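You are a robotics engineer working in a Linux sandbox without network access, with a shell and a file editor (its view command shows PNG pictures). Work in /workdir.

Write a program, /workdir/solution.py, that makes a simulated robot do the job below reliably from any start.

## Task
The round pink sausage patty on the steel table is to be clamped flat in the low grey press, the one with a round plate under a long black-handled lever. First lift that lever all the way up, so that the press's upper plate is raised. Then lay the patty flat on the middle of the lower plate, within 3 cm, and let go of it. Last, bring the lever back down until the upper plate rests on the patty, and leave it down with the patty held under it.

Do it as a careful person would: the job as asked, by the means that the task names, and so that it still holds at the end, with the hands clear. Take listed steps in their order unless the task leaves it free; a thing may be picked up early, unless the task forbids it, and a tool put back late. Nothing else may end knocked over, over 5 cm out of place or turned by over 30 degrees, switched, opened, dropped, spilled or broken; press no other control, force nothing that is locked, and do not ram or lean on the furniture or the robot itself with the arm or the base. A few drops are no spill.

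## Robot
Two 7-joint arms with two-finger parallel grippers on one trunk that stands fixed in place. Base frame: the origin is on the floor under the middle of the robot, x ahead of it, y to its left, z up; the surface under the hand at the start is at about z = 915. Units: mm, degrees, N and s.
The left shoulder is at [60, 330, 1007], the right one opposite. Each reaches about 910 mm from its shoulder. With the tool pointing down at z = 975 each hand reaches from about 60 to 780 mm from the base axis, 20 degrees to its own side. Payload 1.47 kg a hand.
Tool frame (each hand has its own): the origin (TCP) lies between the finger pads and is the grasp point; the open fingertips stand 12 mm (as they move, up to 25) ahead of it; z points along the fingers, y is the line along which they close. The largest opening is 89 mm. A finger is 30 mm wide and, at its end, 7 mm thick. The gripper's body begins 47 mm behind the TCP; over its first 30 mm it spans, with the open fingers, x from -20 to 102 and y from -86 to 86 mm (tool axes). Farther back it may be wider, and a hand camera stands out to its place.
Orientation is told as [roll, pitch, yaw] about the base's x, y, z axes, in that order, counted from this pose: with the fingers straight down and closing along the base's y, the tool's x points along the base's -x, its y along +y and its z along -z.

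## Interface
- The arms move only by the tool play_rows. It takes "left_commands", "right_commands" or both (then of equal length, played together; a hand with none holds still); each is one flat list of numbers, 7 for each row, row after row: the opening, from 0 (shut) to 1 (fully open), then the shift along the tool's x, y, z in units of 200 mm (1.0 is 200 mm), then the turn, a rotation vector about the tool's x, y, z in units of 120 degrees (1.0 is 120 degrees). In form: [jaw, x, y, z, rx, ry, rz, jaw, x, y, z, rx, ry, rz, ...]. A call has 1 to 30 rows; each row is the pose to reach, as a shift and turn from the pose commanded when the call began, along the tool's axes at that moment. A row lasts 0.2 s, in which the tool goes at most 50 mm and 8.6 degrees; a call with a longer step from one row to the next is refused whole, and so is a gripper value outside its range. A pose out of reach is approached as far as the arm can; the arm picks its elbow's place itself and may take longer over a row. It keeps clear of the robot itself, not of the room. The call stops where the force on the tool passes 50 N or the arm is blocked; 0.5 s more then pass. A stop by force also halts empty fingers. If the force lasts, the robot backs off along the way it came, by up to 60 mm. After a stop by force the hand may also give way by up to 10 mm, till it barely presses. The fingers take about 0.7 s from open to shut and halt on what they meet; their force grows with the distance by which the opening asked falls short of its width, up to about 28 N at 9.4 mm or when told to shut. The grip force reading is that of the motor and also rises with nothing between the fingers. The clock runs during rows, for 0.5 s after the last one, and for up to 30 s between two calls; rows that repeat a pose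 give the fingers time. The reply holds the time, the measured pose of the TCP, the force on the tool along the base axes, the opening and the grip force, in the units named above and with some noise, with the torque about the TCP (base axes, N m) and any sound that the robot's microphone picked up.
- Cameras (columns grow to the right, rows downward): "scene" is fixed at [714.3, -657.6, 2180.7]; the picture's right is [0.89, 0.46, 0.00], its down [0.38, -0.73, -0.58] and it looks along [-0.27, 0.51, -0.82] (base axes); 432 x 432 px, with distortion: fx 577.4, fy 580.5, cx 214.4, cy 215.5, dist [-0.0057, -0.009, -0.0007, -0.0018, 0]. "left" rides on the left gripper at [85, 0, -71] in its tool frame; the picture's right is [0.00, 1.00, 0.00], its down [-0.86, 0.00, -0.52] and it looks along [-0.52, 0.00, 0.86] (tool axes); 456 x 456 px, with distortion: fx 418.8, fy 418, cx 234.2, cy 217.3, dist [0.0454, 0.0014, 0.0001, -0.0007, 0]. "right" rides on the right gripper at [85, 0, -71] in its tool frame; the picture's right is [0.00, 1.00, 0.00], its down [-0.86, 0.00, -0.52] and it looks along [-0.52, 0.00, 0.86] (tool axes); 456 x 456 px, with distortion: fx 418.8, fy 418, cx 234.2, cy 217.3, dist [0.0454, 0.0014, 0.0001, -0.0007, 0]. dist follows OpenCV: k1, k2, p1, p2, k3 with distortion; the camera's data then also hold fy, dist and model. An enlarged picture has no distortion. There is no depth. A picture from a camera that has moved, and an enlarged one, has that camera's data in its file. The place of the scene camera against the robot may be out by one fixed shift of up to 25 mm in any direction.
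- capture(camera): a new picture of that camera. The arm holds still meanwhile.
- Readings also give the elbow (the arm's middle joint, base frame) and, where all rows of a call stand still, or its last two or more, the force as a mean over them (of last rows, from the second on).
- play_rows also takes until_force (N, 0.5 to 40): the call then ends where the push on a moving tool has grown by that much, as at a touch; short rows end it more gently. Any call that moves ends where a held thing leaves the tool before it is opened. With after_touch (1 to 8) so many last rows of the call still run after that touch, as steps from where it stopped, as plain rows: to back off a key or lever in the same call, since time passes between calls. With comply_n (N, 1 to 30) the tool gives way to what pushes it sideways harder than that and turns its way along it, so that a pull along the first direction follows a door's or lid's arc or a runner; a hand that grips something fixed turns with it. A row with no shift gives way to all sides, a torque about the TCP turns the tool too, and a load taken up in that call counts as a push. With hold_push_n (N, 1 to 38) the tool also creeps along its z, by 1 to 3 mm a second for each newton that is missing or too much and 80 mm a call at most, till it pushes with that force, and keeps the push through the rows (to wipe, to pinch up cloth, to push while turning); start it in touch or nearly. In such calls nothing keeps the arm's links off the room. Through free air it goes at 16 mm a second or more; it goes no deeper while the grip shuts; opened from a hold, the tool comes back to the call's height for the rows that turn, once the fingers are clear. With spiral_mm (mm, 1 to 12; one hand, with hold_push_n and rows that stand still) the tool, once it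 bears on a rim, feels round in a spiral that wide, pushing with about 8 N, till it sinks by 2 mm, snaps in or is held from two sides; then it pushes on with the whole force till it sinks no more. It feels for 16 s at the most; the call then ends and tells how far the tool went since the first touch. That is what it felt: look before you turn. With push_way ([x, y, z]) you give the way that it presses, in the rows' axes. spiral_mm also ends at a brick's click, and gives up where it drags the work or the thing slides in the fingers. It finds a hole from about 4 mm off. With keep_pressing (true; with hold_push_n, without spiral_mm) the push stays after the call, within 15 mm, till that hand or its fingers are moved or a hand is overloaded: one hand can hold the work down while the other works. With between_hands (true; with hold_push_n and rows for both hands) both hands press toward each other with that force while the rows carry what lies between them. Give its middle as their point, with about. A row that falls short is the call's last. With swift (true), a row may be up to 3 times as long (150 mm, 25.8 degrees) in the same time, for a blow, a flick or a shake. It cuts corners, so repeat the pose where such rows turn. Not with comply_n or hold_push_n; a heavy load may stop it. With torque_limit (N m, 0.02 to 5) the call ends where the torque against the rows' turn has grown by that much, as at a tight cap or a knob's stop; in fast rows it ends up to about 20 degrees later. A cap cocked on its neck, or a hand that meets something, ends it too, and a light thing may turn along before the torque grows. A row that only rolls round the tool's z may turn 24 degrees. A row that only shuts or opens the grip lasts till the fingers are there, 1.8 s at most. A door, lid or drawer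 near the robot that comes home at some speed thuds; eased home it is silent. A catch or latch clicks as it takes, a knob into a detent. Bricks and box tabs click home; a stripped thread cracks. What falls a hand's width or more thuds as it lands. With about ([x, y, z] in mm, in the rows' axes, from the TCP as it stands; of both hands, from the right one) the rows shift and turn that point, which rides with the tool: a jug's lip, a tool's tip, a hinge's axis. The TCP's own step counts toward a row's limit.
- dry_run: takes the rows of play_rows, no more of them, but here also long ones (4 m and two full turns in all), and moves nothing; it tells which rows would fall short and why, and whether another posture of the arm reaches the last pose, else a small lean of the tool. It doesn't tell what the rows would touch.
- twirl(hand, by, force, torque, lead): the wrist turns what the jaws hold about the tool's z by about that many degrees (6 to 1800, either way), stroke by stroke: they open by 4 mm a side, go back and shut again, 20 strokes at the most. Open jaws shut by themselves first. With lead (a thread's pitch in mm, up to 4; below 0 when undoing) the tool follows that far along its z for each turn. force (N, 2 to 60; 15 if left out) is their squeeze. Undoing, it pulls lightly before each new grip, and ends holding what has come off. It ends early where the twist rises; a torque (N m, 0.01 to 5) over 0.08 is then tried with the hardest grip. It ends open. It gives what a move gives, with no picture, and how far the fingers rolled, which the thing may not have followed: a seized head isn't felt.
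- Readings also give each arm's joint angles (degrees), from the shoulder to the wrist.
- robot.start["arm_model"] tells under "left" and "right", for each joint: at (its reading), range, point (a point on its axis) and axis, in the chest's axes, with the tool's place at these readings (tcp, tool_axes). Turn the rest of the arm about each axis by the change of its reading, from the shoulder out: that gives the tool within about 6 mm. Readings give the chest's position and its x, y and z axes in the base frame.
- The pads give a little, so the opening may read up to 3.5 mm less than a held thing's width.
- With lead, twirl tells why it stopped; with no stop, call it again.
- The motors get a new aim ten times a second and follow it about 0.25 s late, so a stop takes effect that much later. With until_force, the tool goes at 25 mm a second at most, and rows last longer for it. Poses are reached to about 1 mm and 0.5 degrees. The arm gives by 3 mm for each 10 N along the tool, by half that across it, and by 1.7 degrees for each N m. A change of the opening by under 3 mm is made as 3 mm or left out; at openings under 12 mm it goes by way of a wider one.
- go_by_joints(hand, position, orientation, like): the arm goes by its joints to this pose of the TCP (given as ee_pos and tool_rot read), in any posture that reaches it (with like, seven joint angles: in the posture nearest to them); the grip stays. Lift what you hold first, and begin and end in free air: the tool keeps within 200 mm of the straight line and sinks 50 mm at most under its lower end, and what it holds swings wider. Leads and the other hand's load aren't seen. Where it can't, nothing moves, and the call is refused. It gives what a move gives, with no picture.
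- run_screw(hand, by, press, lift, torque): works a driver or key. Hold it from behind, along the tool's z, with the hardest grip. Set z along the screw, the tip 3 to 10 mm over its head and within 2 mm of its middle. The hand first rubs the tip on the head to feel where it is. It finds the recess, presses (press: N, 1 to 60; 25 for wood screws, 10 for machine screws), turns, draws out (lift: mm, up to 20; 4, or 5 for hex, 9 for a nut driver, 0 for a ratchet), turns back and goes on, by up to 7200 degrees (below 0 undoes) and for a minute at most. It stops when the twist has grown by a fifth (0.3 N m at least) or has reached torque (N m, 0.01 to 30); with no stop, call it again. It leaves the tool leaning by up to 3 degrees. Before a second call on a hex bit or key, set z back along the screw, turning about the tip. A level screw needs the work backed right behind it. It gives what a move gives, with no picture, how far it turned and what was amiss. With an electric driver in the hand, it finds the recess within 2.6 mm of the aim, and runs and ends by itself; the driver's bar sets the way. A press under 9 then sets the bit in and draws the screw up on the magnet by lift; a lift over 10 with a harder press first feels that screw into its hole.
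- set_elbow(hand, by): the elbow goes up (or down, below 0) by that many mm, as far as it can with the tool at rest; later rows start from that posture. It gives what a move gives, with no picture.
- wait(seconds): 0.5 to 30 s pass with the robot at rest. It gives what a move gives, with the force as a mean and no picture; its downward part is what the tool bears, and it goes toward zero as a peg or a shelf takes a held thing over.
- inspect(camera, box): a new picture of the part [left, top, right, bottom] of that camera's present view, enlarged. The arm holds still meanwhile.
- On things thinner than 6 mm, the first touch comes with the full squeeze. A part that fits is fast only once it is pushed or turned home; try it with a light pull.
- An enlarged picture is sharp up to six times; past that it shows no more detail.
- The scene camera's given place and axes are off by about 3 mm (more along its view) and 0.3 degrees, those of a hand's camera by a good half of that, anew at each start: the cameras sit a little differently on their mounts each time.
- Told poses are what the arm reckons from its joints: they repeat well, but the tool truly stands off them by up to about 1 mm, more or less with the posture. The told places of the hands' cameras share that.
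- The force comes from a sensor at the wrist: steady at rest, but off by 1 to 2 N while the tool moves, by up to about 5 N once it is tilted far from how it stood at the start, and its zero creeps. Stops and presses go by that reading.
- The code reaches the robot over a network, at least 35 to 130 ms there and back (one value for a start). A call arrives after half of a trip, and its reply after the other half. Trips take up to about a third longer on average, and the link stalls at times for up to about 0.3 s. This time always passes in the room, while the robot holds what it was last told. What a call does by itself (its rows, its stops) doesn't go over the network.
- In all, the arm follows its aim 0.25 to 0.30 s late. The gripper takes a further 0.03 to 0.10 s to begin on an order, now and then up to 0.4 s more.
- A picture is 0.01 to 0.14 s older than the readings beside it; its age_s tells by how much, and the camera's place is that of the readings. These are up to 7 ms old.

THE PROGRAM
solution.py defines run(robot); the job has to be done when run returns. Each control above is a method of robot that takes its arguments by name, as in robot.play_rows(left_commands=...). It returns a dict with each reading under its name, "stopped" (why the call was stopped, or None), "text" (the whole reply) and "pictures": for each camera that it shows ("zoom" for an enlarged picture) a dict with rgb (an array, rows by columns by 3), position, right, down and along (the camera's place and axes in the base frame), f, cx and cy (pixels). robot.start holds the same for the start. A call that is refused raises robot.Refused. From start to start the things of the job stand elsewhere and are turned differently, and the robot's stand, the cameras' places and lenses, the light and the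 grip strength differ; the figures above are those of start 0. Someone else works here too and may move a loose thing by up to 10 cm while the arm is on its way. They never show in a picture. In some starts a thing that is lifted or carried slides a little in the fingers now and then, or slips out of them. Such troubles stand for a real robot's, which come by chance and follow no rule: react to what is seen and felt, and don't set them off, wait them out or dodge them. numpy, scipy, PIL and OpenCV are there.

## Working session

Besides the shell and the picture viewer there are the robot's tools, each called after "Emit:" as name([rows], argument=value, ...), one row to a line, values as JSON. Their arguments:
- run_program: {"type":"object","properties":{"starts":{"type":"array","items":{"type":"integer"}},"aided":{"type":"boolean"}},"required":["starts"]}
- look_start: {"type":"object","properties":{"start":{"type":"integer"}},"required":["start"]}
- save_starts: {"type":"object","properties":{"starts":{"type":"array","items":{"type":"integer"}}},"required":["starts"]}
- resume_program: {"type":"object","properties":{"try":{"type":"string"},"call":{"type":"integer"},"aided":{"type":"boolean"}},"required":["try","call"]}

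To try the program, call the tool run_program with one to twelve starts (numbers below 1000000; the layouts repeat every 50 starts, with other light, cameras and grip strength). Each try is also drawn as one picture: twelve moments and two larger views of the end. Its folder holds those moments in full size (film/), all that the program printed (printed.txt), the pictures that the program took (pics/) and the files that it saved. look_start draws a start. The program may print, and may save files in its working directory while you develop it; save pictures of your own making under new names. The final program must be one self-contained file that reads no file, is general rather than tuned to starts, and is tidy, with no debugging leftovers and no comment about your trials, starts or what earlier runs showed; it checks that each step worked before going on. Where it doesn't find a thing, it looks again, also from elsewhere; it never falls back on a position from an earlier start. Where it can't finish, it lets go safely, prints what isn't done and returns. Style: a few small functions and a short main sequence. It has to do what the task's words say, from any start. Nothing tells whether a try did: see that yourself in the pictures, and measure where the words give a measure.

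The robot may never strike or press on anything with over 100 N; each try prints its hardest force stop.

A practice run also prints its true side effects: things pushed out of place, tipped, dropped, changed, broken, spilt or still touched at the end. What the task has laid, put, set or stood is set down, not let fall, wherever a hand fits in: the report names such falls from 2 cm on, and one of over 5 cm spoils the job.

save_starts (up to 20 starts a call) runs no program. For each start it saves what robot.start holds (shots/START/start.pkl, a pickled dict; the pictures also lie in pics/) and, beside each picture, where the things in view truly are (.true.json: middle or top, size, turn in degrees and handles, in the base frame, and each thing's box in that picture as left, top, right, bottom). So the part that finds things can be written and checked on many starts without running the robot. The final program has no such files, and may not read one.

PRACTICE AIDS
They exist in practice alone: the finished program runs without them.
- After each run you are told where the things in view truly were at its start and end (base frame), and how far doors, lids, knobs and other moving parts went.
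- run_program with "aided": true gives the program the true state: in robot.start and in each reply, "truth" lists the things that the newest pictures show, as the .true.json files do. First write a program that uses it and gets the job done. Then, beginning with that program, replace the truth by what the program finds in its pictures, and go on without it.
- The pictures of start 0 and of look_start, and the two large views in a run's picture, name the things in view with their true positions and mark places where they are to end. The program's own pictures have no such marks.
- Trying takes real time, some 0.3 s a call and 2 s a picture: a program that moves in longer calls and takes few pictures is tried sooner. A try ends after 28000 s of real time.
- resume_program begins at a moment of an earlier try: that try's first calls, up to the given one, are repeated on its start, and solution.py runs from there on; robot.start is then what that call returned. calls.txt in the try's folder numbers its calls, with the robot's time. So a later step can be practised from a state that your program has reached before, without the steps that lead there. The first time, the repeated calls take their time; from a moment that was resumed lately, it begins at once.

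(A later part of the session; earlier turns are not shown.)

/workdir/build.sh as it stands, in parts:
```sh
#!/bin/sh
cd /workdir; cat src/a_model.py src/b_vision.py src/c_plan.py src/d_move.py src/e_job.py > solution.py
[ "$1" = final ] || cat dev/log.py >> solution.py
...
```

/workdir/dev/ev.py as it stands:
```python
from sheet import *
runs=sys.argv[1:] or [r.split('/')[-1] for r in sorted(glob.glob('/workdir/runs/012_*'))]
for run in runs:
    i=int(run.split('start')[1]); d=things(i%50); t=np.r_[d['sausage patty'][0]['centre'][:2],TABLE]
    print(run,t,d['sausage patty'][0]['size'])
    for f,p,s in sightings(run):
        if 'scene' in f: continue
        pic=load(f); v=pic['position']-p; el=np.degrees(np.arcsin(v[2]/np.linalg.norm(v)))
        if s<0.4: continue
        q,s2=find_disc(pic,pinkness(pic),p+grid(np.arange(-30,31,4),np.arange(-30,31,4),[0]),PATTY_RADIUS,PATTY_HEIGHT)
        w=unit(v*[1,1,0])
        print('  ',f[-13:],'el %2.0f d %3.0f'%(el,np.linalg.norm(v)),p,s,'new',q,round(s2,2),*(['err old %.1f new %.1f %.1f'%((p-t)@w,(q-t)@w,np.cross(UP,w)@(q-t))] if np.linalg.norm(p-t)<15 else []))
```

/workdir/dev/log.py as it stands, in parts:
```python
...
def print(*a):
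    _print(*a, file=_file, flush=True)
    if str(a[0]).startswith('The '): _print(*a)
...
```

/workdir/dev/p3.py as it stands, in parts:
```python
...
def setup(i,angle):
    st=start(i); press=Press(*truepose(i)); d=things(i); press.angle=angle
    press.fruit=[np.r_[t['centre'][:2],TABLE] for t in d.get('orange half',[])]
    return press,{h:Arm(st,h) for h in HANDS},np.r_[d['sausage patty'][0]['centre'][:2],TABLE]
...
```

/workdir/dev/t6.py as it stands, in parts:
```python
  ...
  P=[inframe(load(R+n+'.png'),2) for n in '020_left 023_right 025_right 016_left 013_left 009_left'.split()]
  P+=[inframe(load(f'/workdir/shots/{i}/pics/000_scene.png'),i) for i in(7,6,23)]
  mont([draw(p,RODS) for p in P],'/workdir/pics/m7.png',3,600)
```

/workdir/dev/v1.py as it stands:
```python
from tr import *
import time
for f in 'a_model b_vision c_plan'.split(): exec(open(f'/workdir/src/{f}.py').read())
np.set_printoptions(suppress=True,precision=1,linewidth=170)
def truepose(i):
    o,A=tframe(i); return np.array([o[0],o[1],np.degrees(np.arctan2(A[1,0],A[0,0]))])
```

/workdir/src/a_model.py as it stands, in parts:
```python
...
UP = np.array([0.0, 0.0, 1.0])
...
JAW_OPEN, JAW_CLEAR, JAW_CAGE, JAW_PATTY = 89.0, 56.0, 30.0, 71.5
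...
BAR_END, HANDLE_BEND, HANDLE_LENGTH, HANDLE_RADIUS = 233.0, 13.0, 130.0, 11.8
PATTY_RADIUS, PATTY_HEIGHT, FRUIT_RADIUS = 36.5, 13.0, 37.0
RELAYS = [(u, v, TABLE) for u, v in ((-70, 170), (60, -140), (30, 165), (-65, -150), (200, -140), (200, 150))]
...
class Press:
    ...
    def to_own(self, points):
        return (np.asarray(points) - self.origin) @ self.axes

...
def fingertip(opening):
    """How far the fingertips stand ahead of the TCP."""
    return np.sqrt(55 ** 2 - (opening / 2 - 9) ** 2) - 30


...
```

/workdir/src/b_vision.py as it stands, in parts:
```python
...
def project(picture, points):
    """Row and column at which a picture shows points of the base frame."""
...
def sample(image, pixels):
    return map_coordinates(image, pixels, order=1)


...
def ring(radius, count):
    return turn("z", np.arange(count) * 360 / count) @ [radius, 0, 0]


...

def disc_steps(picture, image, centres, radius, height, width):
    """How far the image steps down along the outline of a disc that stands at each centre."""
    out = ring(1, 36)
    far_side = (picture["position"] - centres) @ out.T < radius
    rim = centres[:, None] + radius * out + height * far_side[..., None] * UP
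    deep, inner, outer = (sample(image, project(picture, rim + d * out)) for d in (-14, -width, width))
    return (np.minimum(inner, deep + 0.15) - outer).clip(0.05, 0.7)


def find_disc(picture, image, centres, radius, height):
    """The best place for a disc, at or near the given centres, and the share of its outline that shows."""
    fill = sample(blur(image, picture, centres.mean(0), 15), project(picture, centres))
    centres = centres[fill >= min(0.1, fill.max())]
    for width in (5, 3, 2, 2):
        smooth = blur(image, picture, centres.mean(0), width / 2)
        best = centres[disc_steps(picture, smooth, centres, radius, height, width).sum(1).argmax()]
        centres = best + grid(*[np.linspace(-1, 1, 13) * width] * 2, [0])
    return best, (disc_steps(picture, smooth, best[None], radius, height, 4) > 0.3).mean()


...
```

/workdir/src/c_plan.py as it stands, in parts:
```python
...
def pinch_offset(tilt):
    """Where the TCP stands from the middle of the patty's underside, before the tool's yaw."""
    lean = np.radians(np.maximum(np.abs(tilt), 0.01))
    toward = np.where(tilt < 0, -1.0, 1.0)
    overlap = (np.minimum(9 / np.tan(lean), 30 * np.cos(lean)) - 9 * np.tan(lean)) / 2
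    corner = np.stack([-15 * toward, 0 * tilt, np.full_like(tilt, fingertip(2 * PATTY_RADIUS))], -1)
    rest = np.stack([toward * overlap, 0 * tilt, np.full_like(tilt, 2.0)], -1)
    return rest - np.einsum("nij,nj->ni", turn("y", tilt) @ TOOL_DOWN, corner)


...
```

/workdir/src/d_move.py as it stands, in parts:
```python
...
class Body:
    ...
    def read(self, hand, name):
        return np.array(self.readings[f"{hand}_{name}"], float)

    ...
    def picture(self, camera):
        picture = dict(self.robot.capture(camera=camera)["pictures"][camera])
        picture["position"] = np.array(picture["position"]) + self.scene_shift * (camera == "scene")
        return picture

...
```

```bash
cd /workdir; python3 - <<'E'
s=open('src/b_vision.py').read()
a=s.index('def disc_steps'); b=s.index('def find_disc')
s=s[:a]+'''def disc_steps(picture, image, centres, radius, height, width):
    """How far the image steps down along the outline of a tapered disc that stands at each centre.

    On the near side the step may lie past the disc's mirror image in the steel."""
    out, sight = ring(1, 36), picture["position"] - centres
    lean = ((sight @ out.T - radius) * height / sight[:, 2:] / (TAPER * radius))[..., None]
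    foot, to_top = centres[:, None] + radius * out, height * UP - TAPER * radius * out
    rim = foot + to_top * (lean < -1)
    mirrored = rim + to_top * [1, 1, -1] * (lean > 1)
    deep, inner, outer, past = (sample(image, project(picture, places + d * out))
                                for places, d in ((rim, -14), (rim, -width), (rim, width), (mirrored, width)))
    return (np.minimum(inner, deep + 0.15) - (outer + past) / 2).clip(0.05, 0.7)


'''+s[b:]
open('src/b_vision.py','w').write(s)
s=open('src/a_model.py').read()
s=s.replace("PATTY_RADIUS, PATTY_HEIGHT, FRUIT_RADIUS = 36.5, 13.0, 37.0","PATTY_RADIUS, PATTY_HEIGHT, TAPER, FRUIT_RADIUS = 38.5, 13.0, 0.095, 37.0")
open('src/a_model.py','w').write(s)
E
cd dev; python3 ev.py | grep -E 'err|start|738|739|737|740' | cut -c1-120
```

```text
012_start0 [648. 218. 915.] [78.0, 78.0, 13.0]
   /091_left.png el 44 d 192 [649.6 220.2 915. ] 0.83 new [650.8 220.7 915. ] 0.72 err old -2.3 new -2.9 2.5
   /093_left.png el 39 d 141 [646.8 208.8 915. ] 0.72 new [647.5 212.5 915. ] 0.92 err old 9.3 new 5.6 0.0
   /095_left.png el 44 d 192 [648.7 219.2 915. ] 0.72 new [649.2 217.7 915. ] 0.67 err old -1.3 new 0.2 1.2
   /100_left.png el 48 d 196 [649.7 216.4 915. ] 0.64 new [648.9 217.4 915. ] 0.64 err old 1.6 new 0.6 0.9
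   /102_left.png el 40 d 152 [648.8 216.8 915. ] 0.67 new [648.8 217.3 915. ] 0.67 err old 1.2 new 0.7 0.8
012_start1 [602. 131. 915.] [78.0, 78.0, 13.0]
   /089_left.png el 57 d 197 [600.  131.3 915. ] 0.83 new [602.5 131.5 915. ] 0.83 err old 1.9 new -0.6 -0.4
   /092_left.png el 49 d 152 [599.3 131.4 915. ] 0.81 new [601.1 131.6 915. ] 0.78 err old 2.6 new 0.8 -0.7
012_start22 [347. -83. 915.] [78.0, 78.0, 13.0]
   089_right.png el 63 d 197 [346.6 -79.5 915. ] 1.0 new [348.3 -81.  915. ] 1.0 err old 2.8 new 0.5 -2.3
   091_right.png el 55 d 155 [347.4 -80.5 915. ] 0.89 new [349.1 -81.8 915. ] 0.89 err old 1.6 new -0.5 -2.3
012_start23 [ 507. -190.  915.] [78.0, 78.0, 13.0]
012_start3 [403. 116. 915.] [78.0, 78.0, 13.0]
   084_right.png el 60 d 198 [399.7 115.9 915. ] 1.0 new [401.4 113.9 915. ] 1.0 err old 2.2 new -0.4 2.6
   086_right.png el 52 d 155 [400.2 114.9 915. ] 1.0 new [401.7 113.4 915. ] 1.0 err old 1.1 new -1.0 2.7
012_start30 [ 436. -147.  915.] [78.0, 78.0, 13.0]
012_start4 [627. 159. 915.] [78.0, 78.0, 13.0]
   /093_left.png el 56 d 199 [627.7 159.8 915. ] 0.94 new [630. 161. 915.] 0.94 err old -1.0 new -3.6 -0.4
   /095_left.png el 49 d 153 [627.5 160.4 915. ] 0.89 new [629.5 160.7 915. ] 0.89 err old -1.1 new -3.0 -0.4
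012_start41 [685. 220. 915.] [78.0, 78.0, 13.0]
   /096_left.png el 51 d 192 [686.8 214.4 915. ] 0.78 new [686.  216.1 915. ] 0.81 err old 5.7 new 4.0 0.7
   /098_left.png el 44 d 146 [738.1 191.9 915. ] 0.58 new [739.6 193.9 915. ] 0.58
   /101_left.png el 54 d 186 [739.5 195.6 915. ] 1.0 new [740.3 197.6 915. ] 1.0
   /109_left.png el 35 d 190 [738.6 193.4 915. ] 0.67 new [739.9 195.6 915. ] 0.67
   /111_left.png el 28 d 143 [737.2 189.2 915. ] 0.61 new [738.2 192.  915. ] 0.56
   /113_left.png el 35 d 190 [738.4 193.4 915. ] 0.67 new [739.9 195.6 915. ] 0.67
   /118_left.png el 35 d 191 [738.3 192.6 915. ] 0.64 new [739.3 194.8 915. ] 0.67
   /120_left.png el 28 d 142 [737.1 188.6 915. ] 0.61 new [738.6 191.9 915. ] 0.58
   /122_left.png el 35 d 191 [738.3 192.6 915. ] 0.64 new [739.5 195.1 915. ] 0.67
   /127_left.png el 35 d 193 [738.6 193.4 915. ] 0.67 new [740.3 195.9 915. ] 0.67
   /129_left.png el 28 d 144 [737.1 190.5 915. ] 0.61 new [738.9 192.7 915. ] 0.58
   /131_left.png el 35 d 193 [738.4 193.1 915. ] 0.67 new [739.9 195.4 915. ] 0.67
   /136_left.png el 32 d 189 [737.8 191.5 915. ] 0.64 new [739.3 194.5 915. ] 0.61
   /138_left.png el 25 d 142 [736.8 187.6 915. ] 0.56 new [737.5 191.1 915. ] 0.64
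   /140_left.png el 32 d 190 [738.1 192.  915. ] 0.64 new [739.4 194.5 915. ] 0.61
   /149_left.png el 87 d 203 [739.1 198.3 915. ] 1.0 new [739.9 199.5 915. ] 1.0
   /151_left.png el 83 d 159 [740.8 199.7 915. ] 1.0 new [740.5 198.9 915. ] 1.0
012_start49 [350. -42. 915.] [78.0, 78.0, 13.0]
   /094_left.png el 65 d 193 [347.5 -43.6 915. ] 0.94 new [350.  -43.3 915. ] 0.94 err old 2.8 new 0.3 1.2
   /097_left.png el 56 d 153 [347.8 -43.6 915. ] 0.78 new [349.8 -43.6 915. ] 0.78 err old 2.4 new 0.5 1.5
012_start5 [665. -14. 915.] [78.0, 78.0, 13.0]
   /083_left.png el 79 d 200 [665.  -17.2 915. ] 1.0 new [664.5 -14.5 915. ] 1.0 err old 2.9 new 0.3 -0.7
   /085_left.png el 71 d 156 [665.3 -18.1 915. ] 1.0 new [665.5 -16.1 915. ] 1.0 err old 4.0 new 2.1 -0.2
012_start6 [546. 101. 915.] [78.0, 78.0, 13.0]
   083_right.png el 50 d 203 [549.2 100.1 915. ] 0.78 new [549.5  98.4 915. ] 0.78 err old -3.0 new -4.3 -0.5
012_start7 [ 507. -333.  915.] [78.0, 78.0, 13.0]
```

```bash
cd /workdir; for i in 0 1 3 4 5 6 22 41 49; do echo "== $i"; grep -B3 -A5 'pinch_patty True' runs/012_start$i/printed.txt | grep -E '^#[0-9]+ play' | sed -E 's/ q \[.*\]//' | cut -c1-170; done
```

```text
== 0
#87 play n10 119.3 l [648.8, 213.4, 938.5] [0.1, -17.9, 90.6] F [-0.2, 0.0, 0.3] op 88.9 0.0 
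#88 play n3 120.7 l [648.8, 213.4, 938.9] [0.1, -17.9, 90.6] F [-0.1, 0.0, 0.8] op 73.7 4.4 
#89 play n6 122.5 l [648.7, 213.3, 985.4] [0.0, -17.8, 90.6] F [0.0, -0.2, -0.7] op 73.7 3.7 
#90 play n26 126.5 l [432.9, 62.6, 984.3] [0.1, -18.1, 30.5] F [0.1, -0.1, 0.1] op 71.8 0.0 stopped in row 18 (left hand): the held thing left the tool; the commanded pos
#91 play n3 127.9 l [432.9, 62.5, 984.2] [0.1, -18.1, 30.5] F [0.1, 0.1, 0.0] op 88.9 0.0 
#92 play n6 131.9 l [410.2, 48.8, 1065.0] [0.1, -18.1, 30.5] F [-0.1, -0.2, 0.0] op 88.9 0.0 
#102 play n9 144.1 l [425.7, 87.9, 935.9] [0.2, -4.2, 27.6] F [0.0, 0.0, 0.3] op 88.9 0.0 
#103 play n3 145.7 l [425.6, 87.8, 936.1] [0.2, -4.2, 27.6] F [-0.1, 0.2, 1.0] op 74.9 6.8 
#104 play n4 147.2 l [424.8, 87.5, 963.0] [0.1, -3.7, 27.7] F [-0.1, 0.3, -0.1] op 71.8 0.1 stopped in row 4 (left hand): the held thing left the tool; the commanded pose
#105 play n3 148.6 l [424.7, 87.5, 962.9] [0.1, -3.7, 27.7] F [-0.2, 0.4, 0.0] op 88.9 0.0 
#106 play n6 152.6 l [419.9, 85.4, 1047.4] [0.1, -3.7, 27.7] F [-0.1, 0.1, -0.1] op 88.9 0.0 
#116 play n9 163.0 l [423.6, 85.0, 935.4] [0.0, -5.5, 13.7] F [0.0, 0.0, 0.1] op 88.9 0.2 
#117 play n3 164.6 l [423.8, 84.8, 936.4] [0.0, -5.5, 13.7] F [-0.1, -0.1, 1.7] op 74.5 6.6 
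#118 play n4 166.0 l [423.0, 85.4, 962.9] [0.0, -5.6, 13.6] F [-0.2, 0.1, 0.0] op 71.8 0.0 
#119 play n13 166.5 l [422.7, 84.0, 962.6] [0.0, -5.5, 13.7] F [-0.1, 0.1, -0.1] op 71.8 0.2 stopped in row 1 (left hand): the held thing left the tool; the commanded pos
#120 play n3 167.9 l [422.6, 84.0, 962.6] [0.0, -5.5, 13.7] F [-0.1, 0.2, -0.4] op 88.9 0.0 
#121 play n6 172.7 l [414.0, 82.1, 1047.5] [0.0, -5.5, 13.7] F [-0.1, 0.4, 0.0] op 88.9 0.0 
#131 play n9 185.5 l [426.1, 81.5, 935.7] [0.1, -4.2, 32.2] F [-0.2, 0.4, 0.0] op 88.9 0.0 
#132 play n3 186.9 l [425.9, 81.4, 936.1] [0.0, -4.7, 32.2] F [-0.4, 0.1, 1.1] op 74.5 6.4 
#133 play n4 188.3 l [426.6, 81.8, 962.9] [0.0, -4.2, 32.7] F [-0.1, 0.2, -0.5] op 74.5 5.9 
#134 play n12 191.3 l [480.0, -76.8, 963.1] [0.0, -4.1, 27.2] F [-0.2, 0.3, -0.5] op 74.5 6.5 
== 1
#78 play n9 115.6 l [597.3, 130.3, 937.0] [-0.4, -6.7, 7.6] F [-0.1, -0.1, 0.3] op 88.7 0.1 
#79 play n3 117.0 l [597.9, 131.2, 937.5] [-0.4, -6.8, 7.6] F [-0.2, -0.1, 2.9] op 74.0 8.0 
#80 play n5 118.6 l [597.5, 130.7, 968.6] [0.4, -6.7, 7.0] F [0.2, 0.0, -0.4] op 73.6 8.2 
#81 play n16 122.4 l [526.5, -82.9, 971.1] [-0.3, -6.9, -1.8] F [0.0, 0.2, -0.5] op 73.6 7.9 
== 3
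#73 play n9 105.6 r [399.4, 115.8, 935.9] [-0.1, -4.2, -45.7] F [0.0, 0.2, 0.2] op 88.8 0.1 
#74 play n3 107.0 r [399.5, 116.2, 937.1] [0.2, -4.0, -45.7] F [0.6, -0.4, 3.2] op 74.1 7.2 
#75 play n4 108.4 r [400.0, 115.6, 961.8] [0.1, -4.0, -45.6] F [0.1, 0.0, -0.6] op 74.1 7.2 
#76 play n15 112.0 r [515.8, -14.7, 962.5] [-0.1, -4.0, -24.7] F [-0.1, 0.1, -0.4] op 74.1 7.5 
== 4
#80 play n10 117.9 l [626.2, 160.4, 935.7] [-0.1, -6.9, 26.7] F [0.2, 0.0, -0.1] op 88.4 0.1 
#81 play n3 119.3 l [625.9, 160.1, 936.8] [0.0, -6.9, 26.7] F [0.2, 0.5, 2.3] op 75.1 8.5 
#82 play n4 120.7 l [625.6, 160.0, 963.0] [-0.1, -6.9, 26.7] F [0.3, 0.3, -0.7] op 75.1 8.3 
#83 play n16 122.2 l [601.5, 93.4, 963.5] [0.0, -7.3, 19.8] F [0.3, 0.6, -0.4] op 71.6 0.0 stopped in row 5 (left hand): the held thing left the tool; the commanded pose 
#84 play n3 123.6 l [601.9, 93.4, 963.6] [0.0, -7.3, 19.7] F [0.1, 0.1, -0.2] op 88.4 0.1 
#85 play n6 127.6 l [591.5, 89.7, 1048.0] [0.0, -7.3, 19.7] F [0.1, 0.3, -0.3] op 88.4 0.0 
#95 play n9 138.3 l [613.8, 125.1, 936.2] [0.0, -4.7, 4.4] F [0.3, 0.1, -0.2] op 88.4 0.0 
#96 play n3 139.7 l [613.7, 125.0, 936.5] [-0.1, -4.7, 4.4] F [0.1, 0.2, 1.0] op 74.8 7.1 
#97 play n4 141.1 l [613.5, 124.4, 966.8] [0.3, -5.1, 3.8] F [0.3, 0.2, -0.9] op 74.8 7.3 
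#98 play n17 144.1 l [544.0, -31.0, 967.9] [0.0, -4.6, 1.6] F [0.3, 0.4, -0.3] op 71.6 0.0 stopped in row 13 (left hand): the held thing left the tool; the commanded pose
#99 play n3 145.5 l [543.9, -31.2, 967.8] [0.0, -4.6, 1.5] F [0.3, 0.1, -0.3] op 88.4 0.1 
#100 play n6 149.5 l [537.0, -31.6, 1052.7] [0.0, -4.6, 1.5] F [0.0, 0.3, -0.3] op 88.4 0.1 
#116 play n9 169.9 r [537.9, 18.9, 936.2] [0.2, -4.1, -65.9] F [-0.6, -0.4, 0.1] op 88.7 0.0 
#117 play n3 171.3 r [537.8, 19.0, 936.6] [0.2, -4.1, -65.9] F [-1.0, -0.8, 1.2] op 74.5 8.4 
#118 play n4 172.7 r [539.0, 19.0, 962.8] [-0.2, -4.8, -65.9] F [-0.7, -0.2, -0.9] op 74.5 8.1 
#119 play n16 174.1 r [543.8, -11.2, 963.1] [0.2, -4.3, -51.4] F [-0.2, -0.4, -0.6] op 70.7 0.1 stopped in row 5 (right hand): the held thing left the tool; the commanded
#120 play n3 175.7 r [543.6, -11.2, 962.8] [0.1, -4.3, -51.4] F [-0.2, -0.3, -0.2] op 88.7 0.0 
#121 play n6 179.7 r [539.7, -6.1, 1048.2] [0.2, -4.3, -51.4] F [-0.3, -0.1, -0.4] op 88.7 0.0 
#131 play n9 192.2 r [540.2, 13.5, 936.2] [0.0, -6.1, -81.1] F [-0.6, -0.1, 0.0] op 88.7 0.0 
#132 play n3 193.8 r [540.1, 13.7, 937.4] [0.5, -5.8, -81.1] F [-0.1, -0.1, 2.2] op 74.8 8.3 
#133 play n4 195.2 r [541.6, 13.6, 961.5] [-0.6, -5.9, -80.5] F [-0.8, -0.4, -0.8] op 74.8 7.8 
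#134 play n19 199.7 r [556.1, -100.9, 963.2] [-0.1, -6.0, -24.5] F [-0.4, -0.2, -0.9] op 74.8 8.2 
#149 play n9 219.8 r [543.9, -90.8, 950.4] [0.0, -3.1, -24.8] F [-0.3, -0.6, -0.4] op 88.7 0.0 
#150 play n3 221.5 r [544.1, -91.0, 951.7] [-0.2, -3.1, -24.8] F [0.0, -0.3, 1.9] op 74.8 7.2 
#151 play n2 222.5 r [543.2, -90.8, 962.5] [-0.1, -3.1, -24.8] F [-0.5, -0.5, -1.0] op 74.8 7.2 
#152 play n8 224.7 r [557.7, -101.2, 962.6] [0.1, -3.0, -38.2] F [-0.1, -0.4, -1.0] op 74.8 7.1 
== 5
#72 play n10 110.0 l [663.9, -14.9, 937.5] [0.4, 15.0, 108.4] F [-0.4, -0.8, 0.9] op 88.8 0.1 
#73 play n3 111.4 l [664.0, -14.4, 938.0] [0.2, 15.0, 108.4] F [-0.2, -0.6, 1.1] op 74.4 8.6 
#74 play n4 112.9 l [663.9, -15.4, 968.0] [0.0, 15.4, 108.8] F [-0.1, -0.5, -0.3] op 74.4 7.8 
#75 play n18 117.1 l [523.9, -111.4, 967.9] [0.0, 15.0, 120.2] F [0.3, -1.1, 0.0] op 74.4 7.5 
== 6
#84 play n9 129.1 r [632.0, 141.9, 938.6] [-0.1, 20.4, -166.6] F [-0.6, 0.7, -0.3] op 88.8 0.0 
#85 play n3 130.8 r [632.1, 141.8, 939.3] [-0.1, 20.5, -166.6] F [-0.6, 0.5, 0.4] op 73.6 6.3 
#86 play n4 132.5 r [632.1, 141.9, 966.5] [-0.1, 20.5, -166.6] F [-0.8, 0.6, -0.3] op 70.8 0.0 stopped in row 4 (right hand): the held thing left the tool; the commanded 
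#87 play n3 133.9 r [632.1, 141.9, 966.5] [-0.1, 20.5, -166.6] F [-0.8, 0.6, -0.3] op 88.8 0.0 
#88 play n6 138.0 r [603.0, 134.7, 1046.5] [-0.1, 20.5, -166.6] F [-0.6, 0.6, -0.1] op 88.8 0.0 
#104 play n9 164.8 l [632.9, 137.8, 936.9] [-0.4, -8.2, 45.0] F [0.1, -0.4, 0.0] op 88.8 0.0 
#105 play n3 166.5 l [632.9, 137.5, 937.4] [-0.6, -7.8, 45.0] F [-0.8, -0.1, 2.7] op 74.4 10.2 
#106 play n4 167.9 l [633.0, 137.8, 963.0] [0.4, -8.0, 44.8] F [0.1, -0.4, -0.7] op 74.4 10.4 
#107 play n20 172.6 l [526.8, -23.1, 963.6] [-0.3, -7.9, 16.6] F [0.2, -0.3, -0.1] op 73.2 7.0 
== 22
#76 play n9 112.8 r [346.5, -80.3, 934.1] [-0.2, -0.9, -47.6] F [0.1, 0.6, 0.5] op 88.8 0.0 
#77 play n3 114.3 r [347.8, -79.9, 936.2] [-0.1, -1.0, -47.6] F [-1.2, -0.3, 3.3] op 75.2 8.6 
#78 play n4 115.7 r [346.6, -81.1, 963.1] [-0.1, -1.0, -47.1] F [0.1, 0.4, -0.9] op 75.2 8.3 
#79 play n16 119.5 r [544.9, -106.3, 964.3] [0.2, -0.7, -33.9] F [0.4, 0.4, -0.4] op 75.2 8.0 
== 41
#129 play n9 210.5 l [739.8, 198.4, 939.7] [-0.3, 30.3, -114.4] F [0.2, -0.3, 0.3] op 88.7 0.0 
#130 play n3 212.6 l [739.8, 198.2, 940.0] [-0.3, 30.3, -114.4] F [0.1, -0.3, 0.0] op 74.5 8.9 
#131 play n5 214.2 l [740.5, 200.0, 974.0] [-0.2, 30.3, -113.9] F [0.2, -0.1, -0.4] op 74.5 8.9 
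#132 play n25 220.6 l [515.0, -128.8, 973.2] [0.1, 30.5, -166.4] F [0.5, -0.1, -0.4] op 74.5 9.4 
== 49
#81 play n9 124.5 l [348.0, -44.0, 935.1] [-0.3, 0.1, 9.9] F [-0.1, -0.2, 0.1] op 88.9 0.0 
#82 play n3 126.0 l [348.1, -44.0, 935.6] [-0.2, 0.0, 9.9] F [0.2, 0.3, 2.3] op 74.9 10.0 
#83 play n4 127.4 l [347.7, -43.1, 961.3] [0.0, 0.5, 9.9] F [0.2, -0.4, -0.6] op 74.9 9.0 
#84 play n11 130.2 l [490.7, -103.6, 960.9] [0.3, -0.2, 38.1] F [0.1, -0.4, -0.4] op 74.9 9.0 
```

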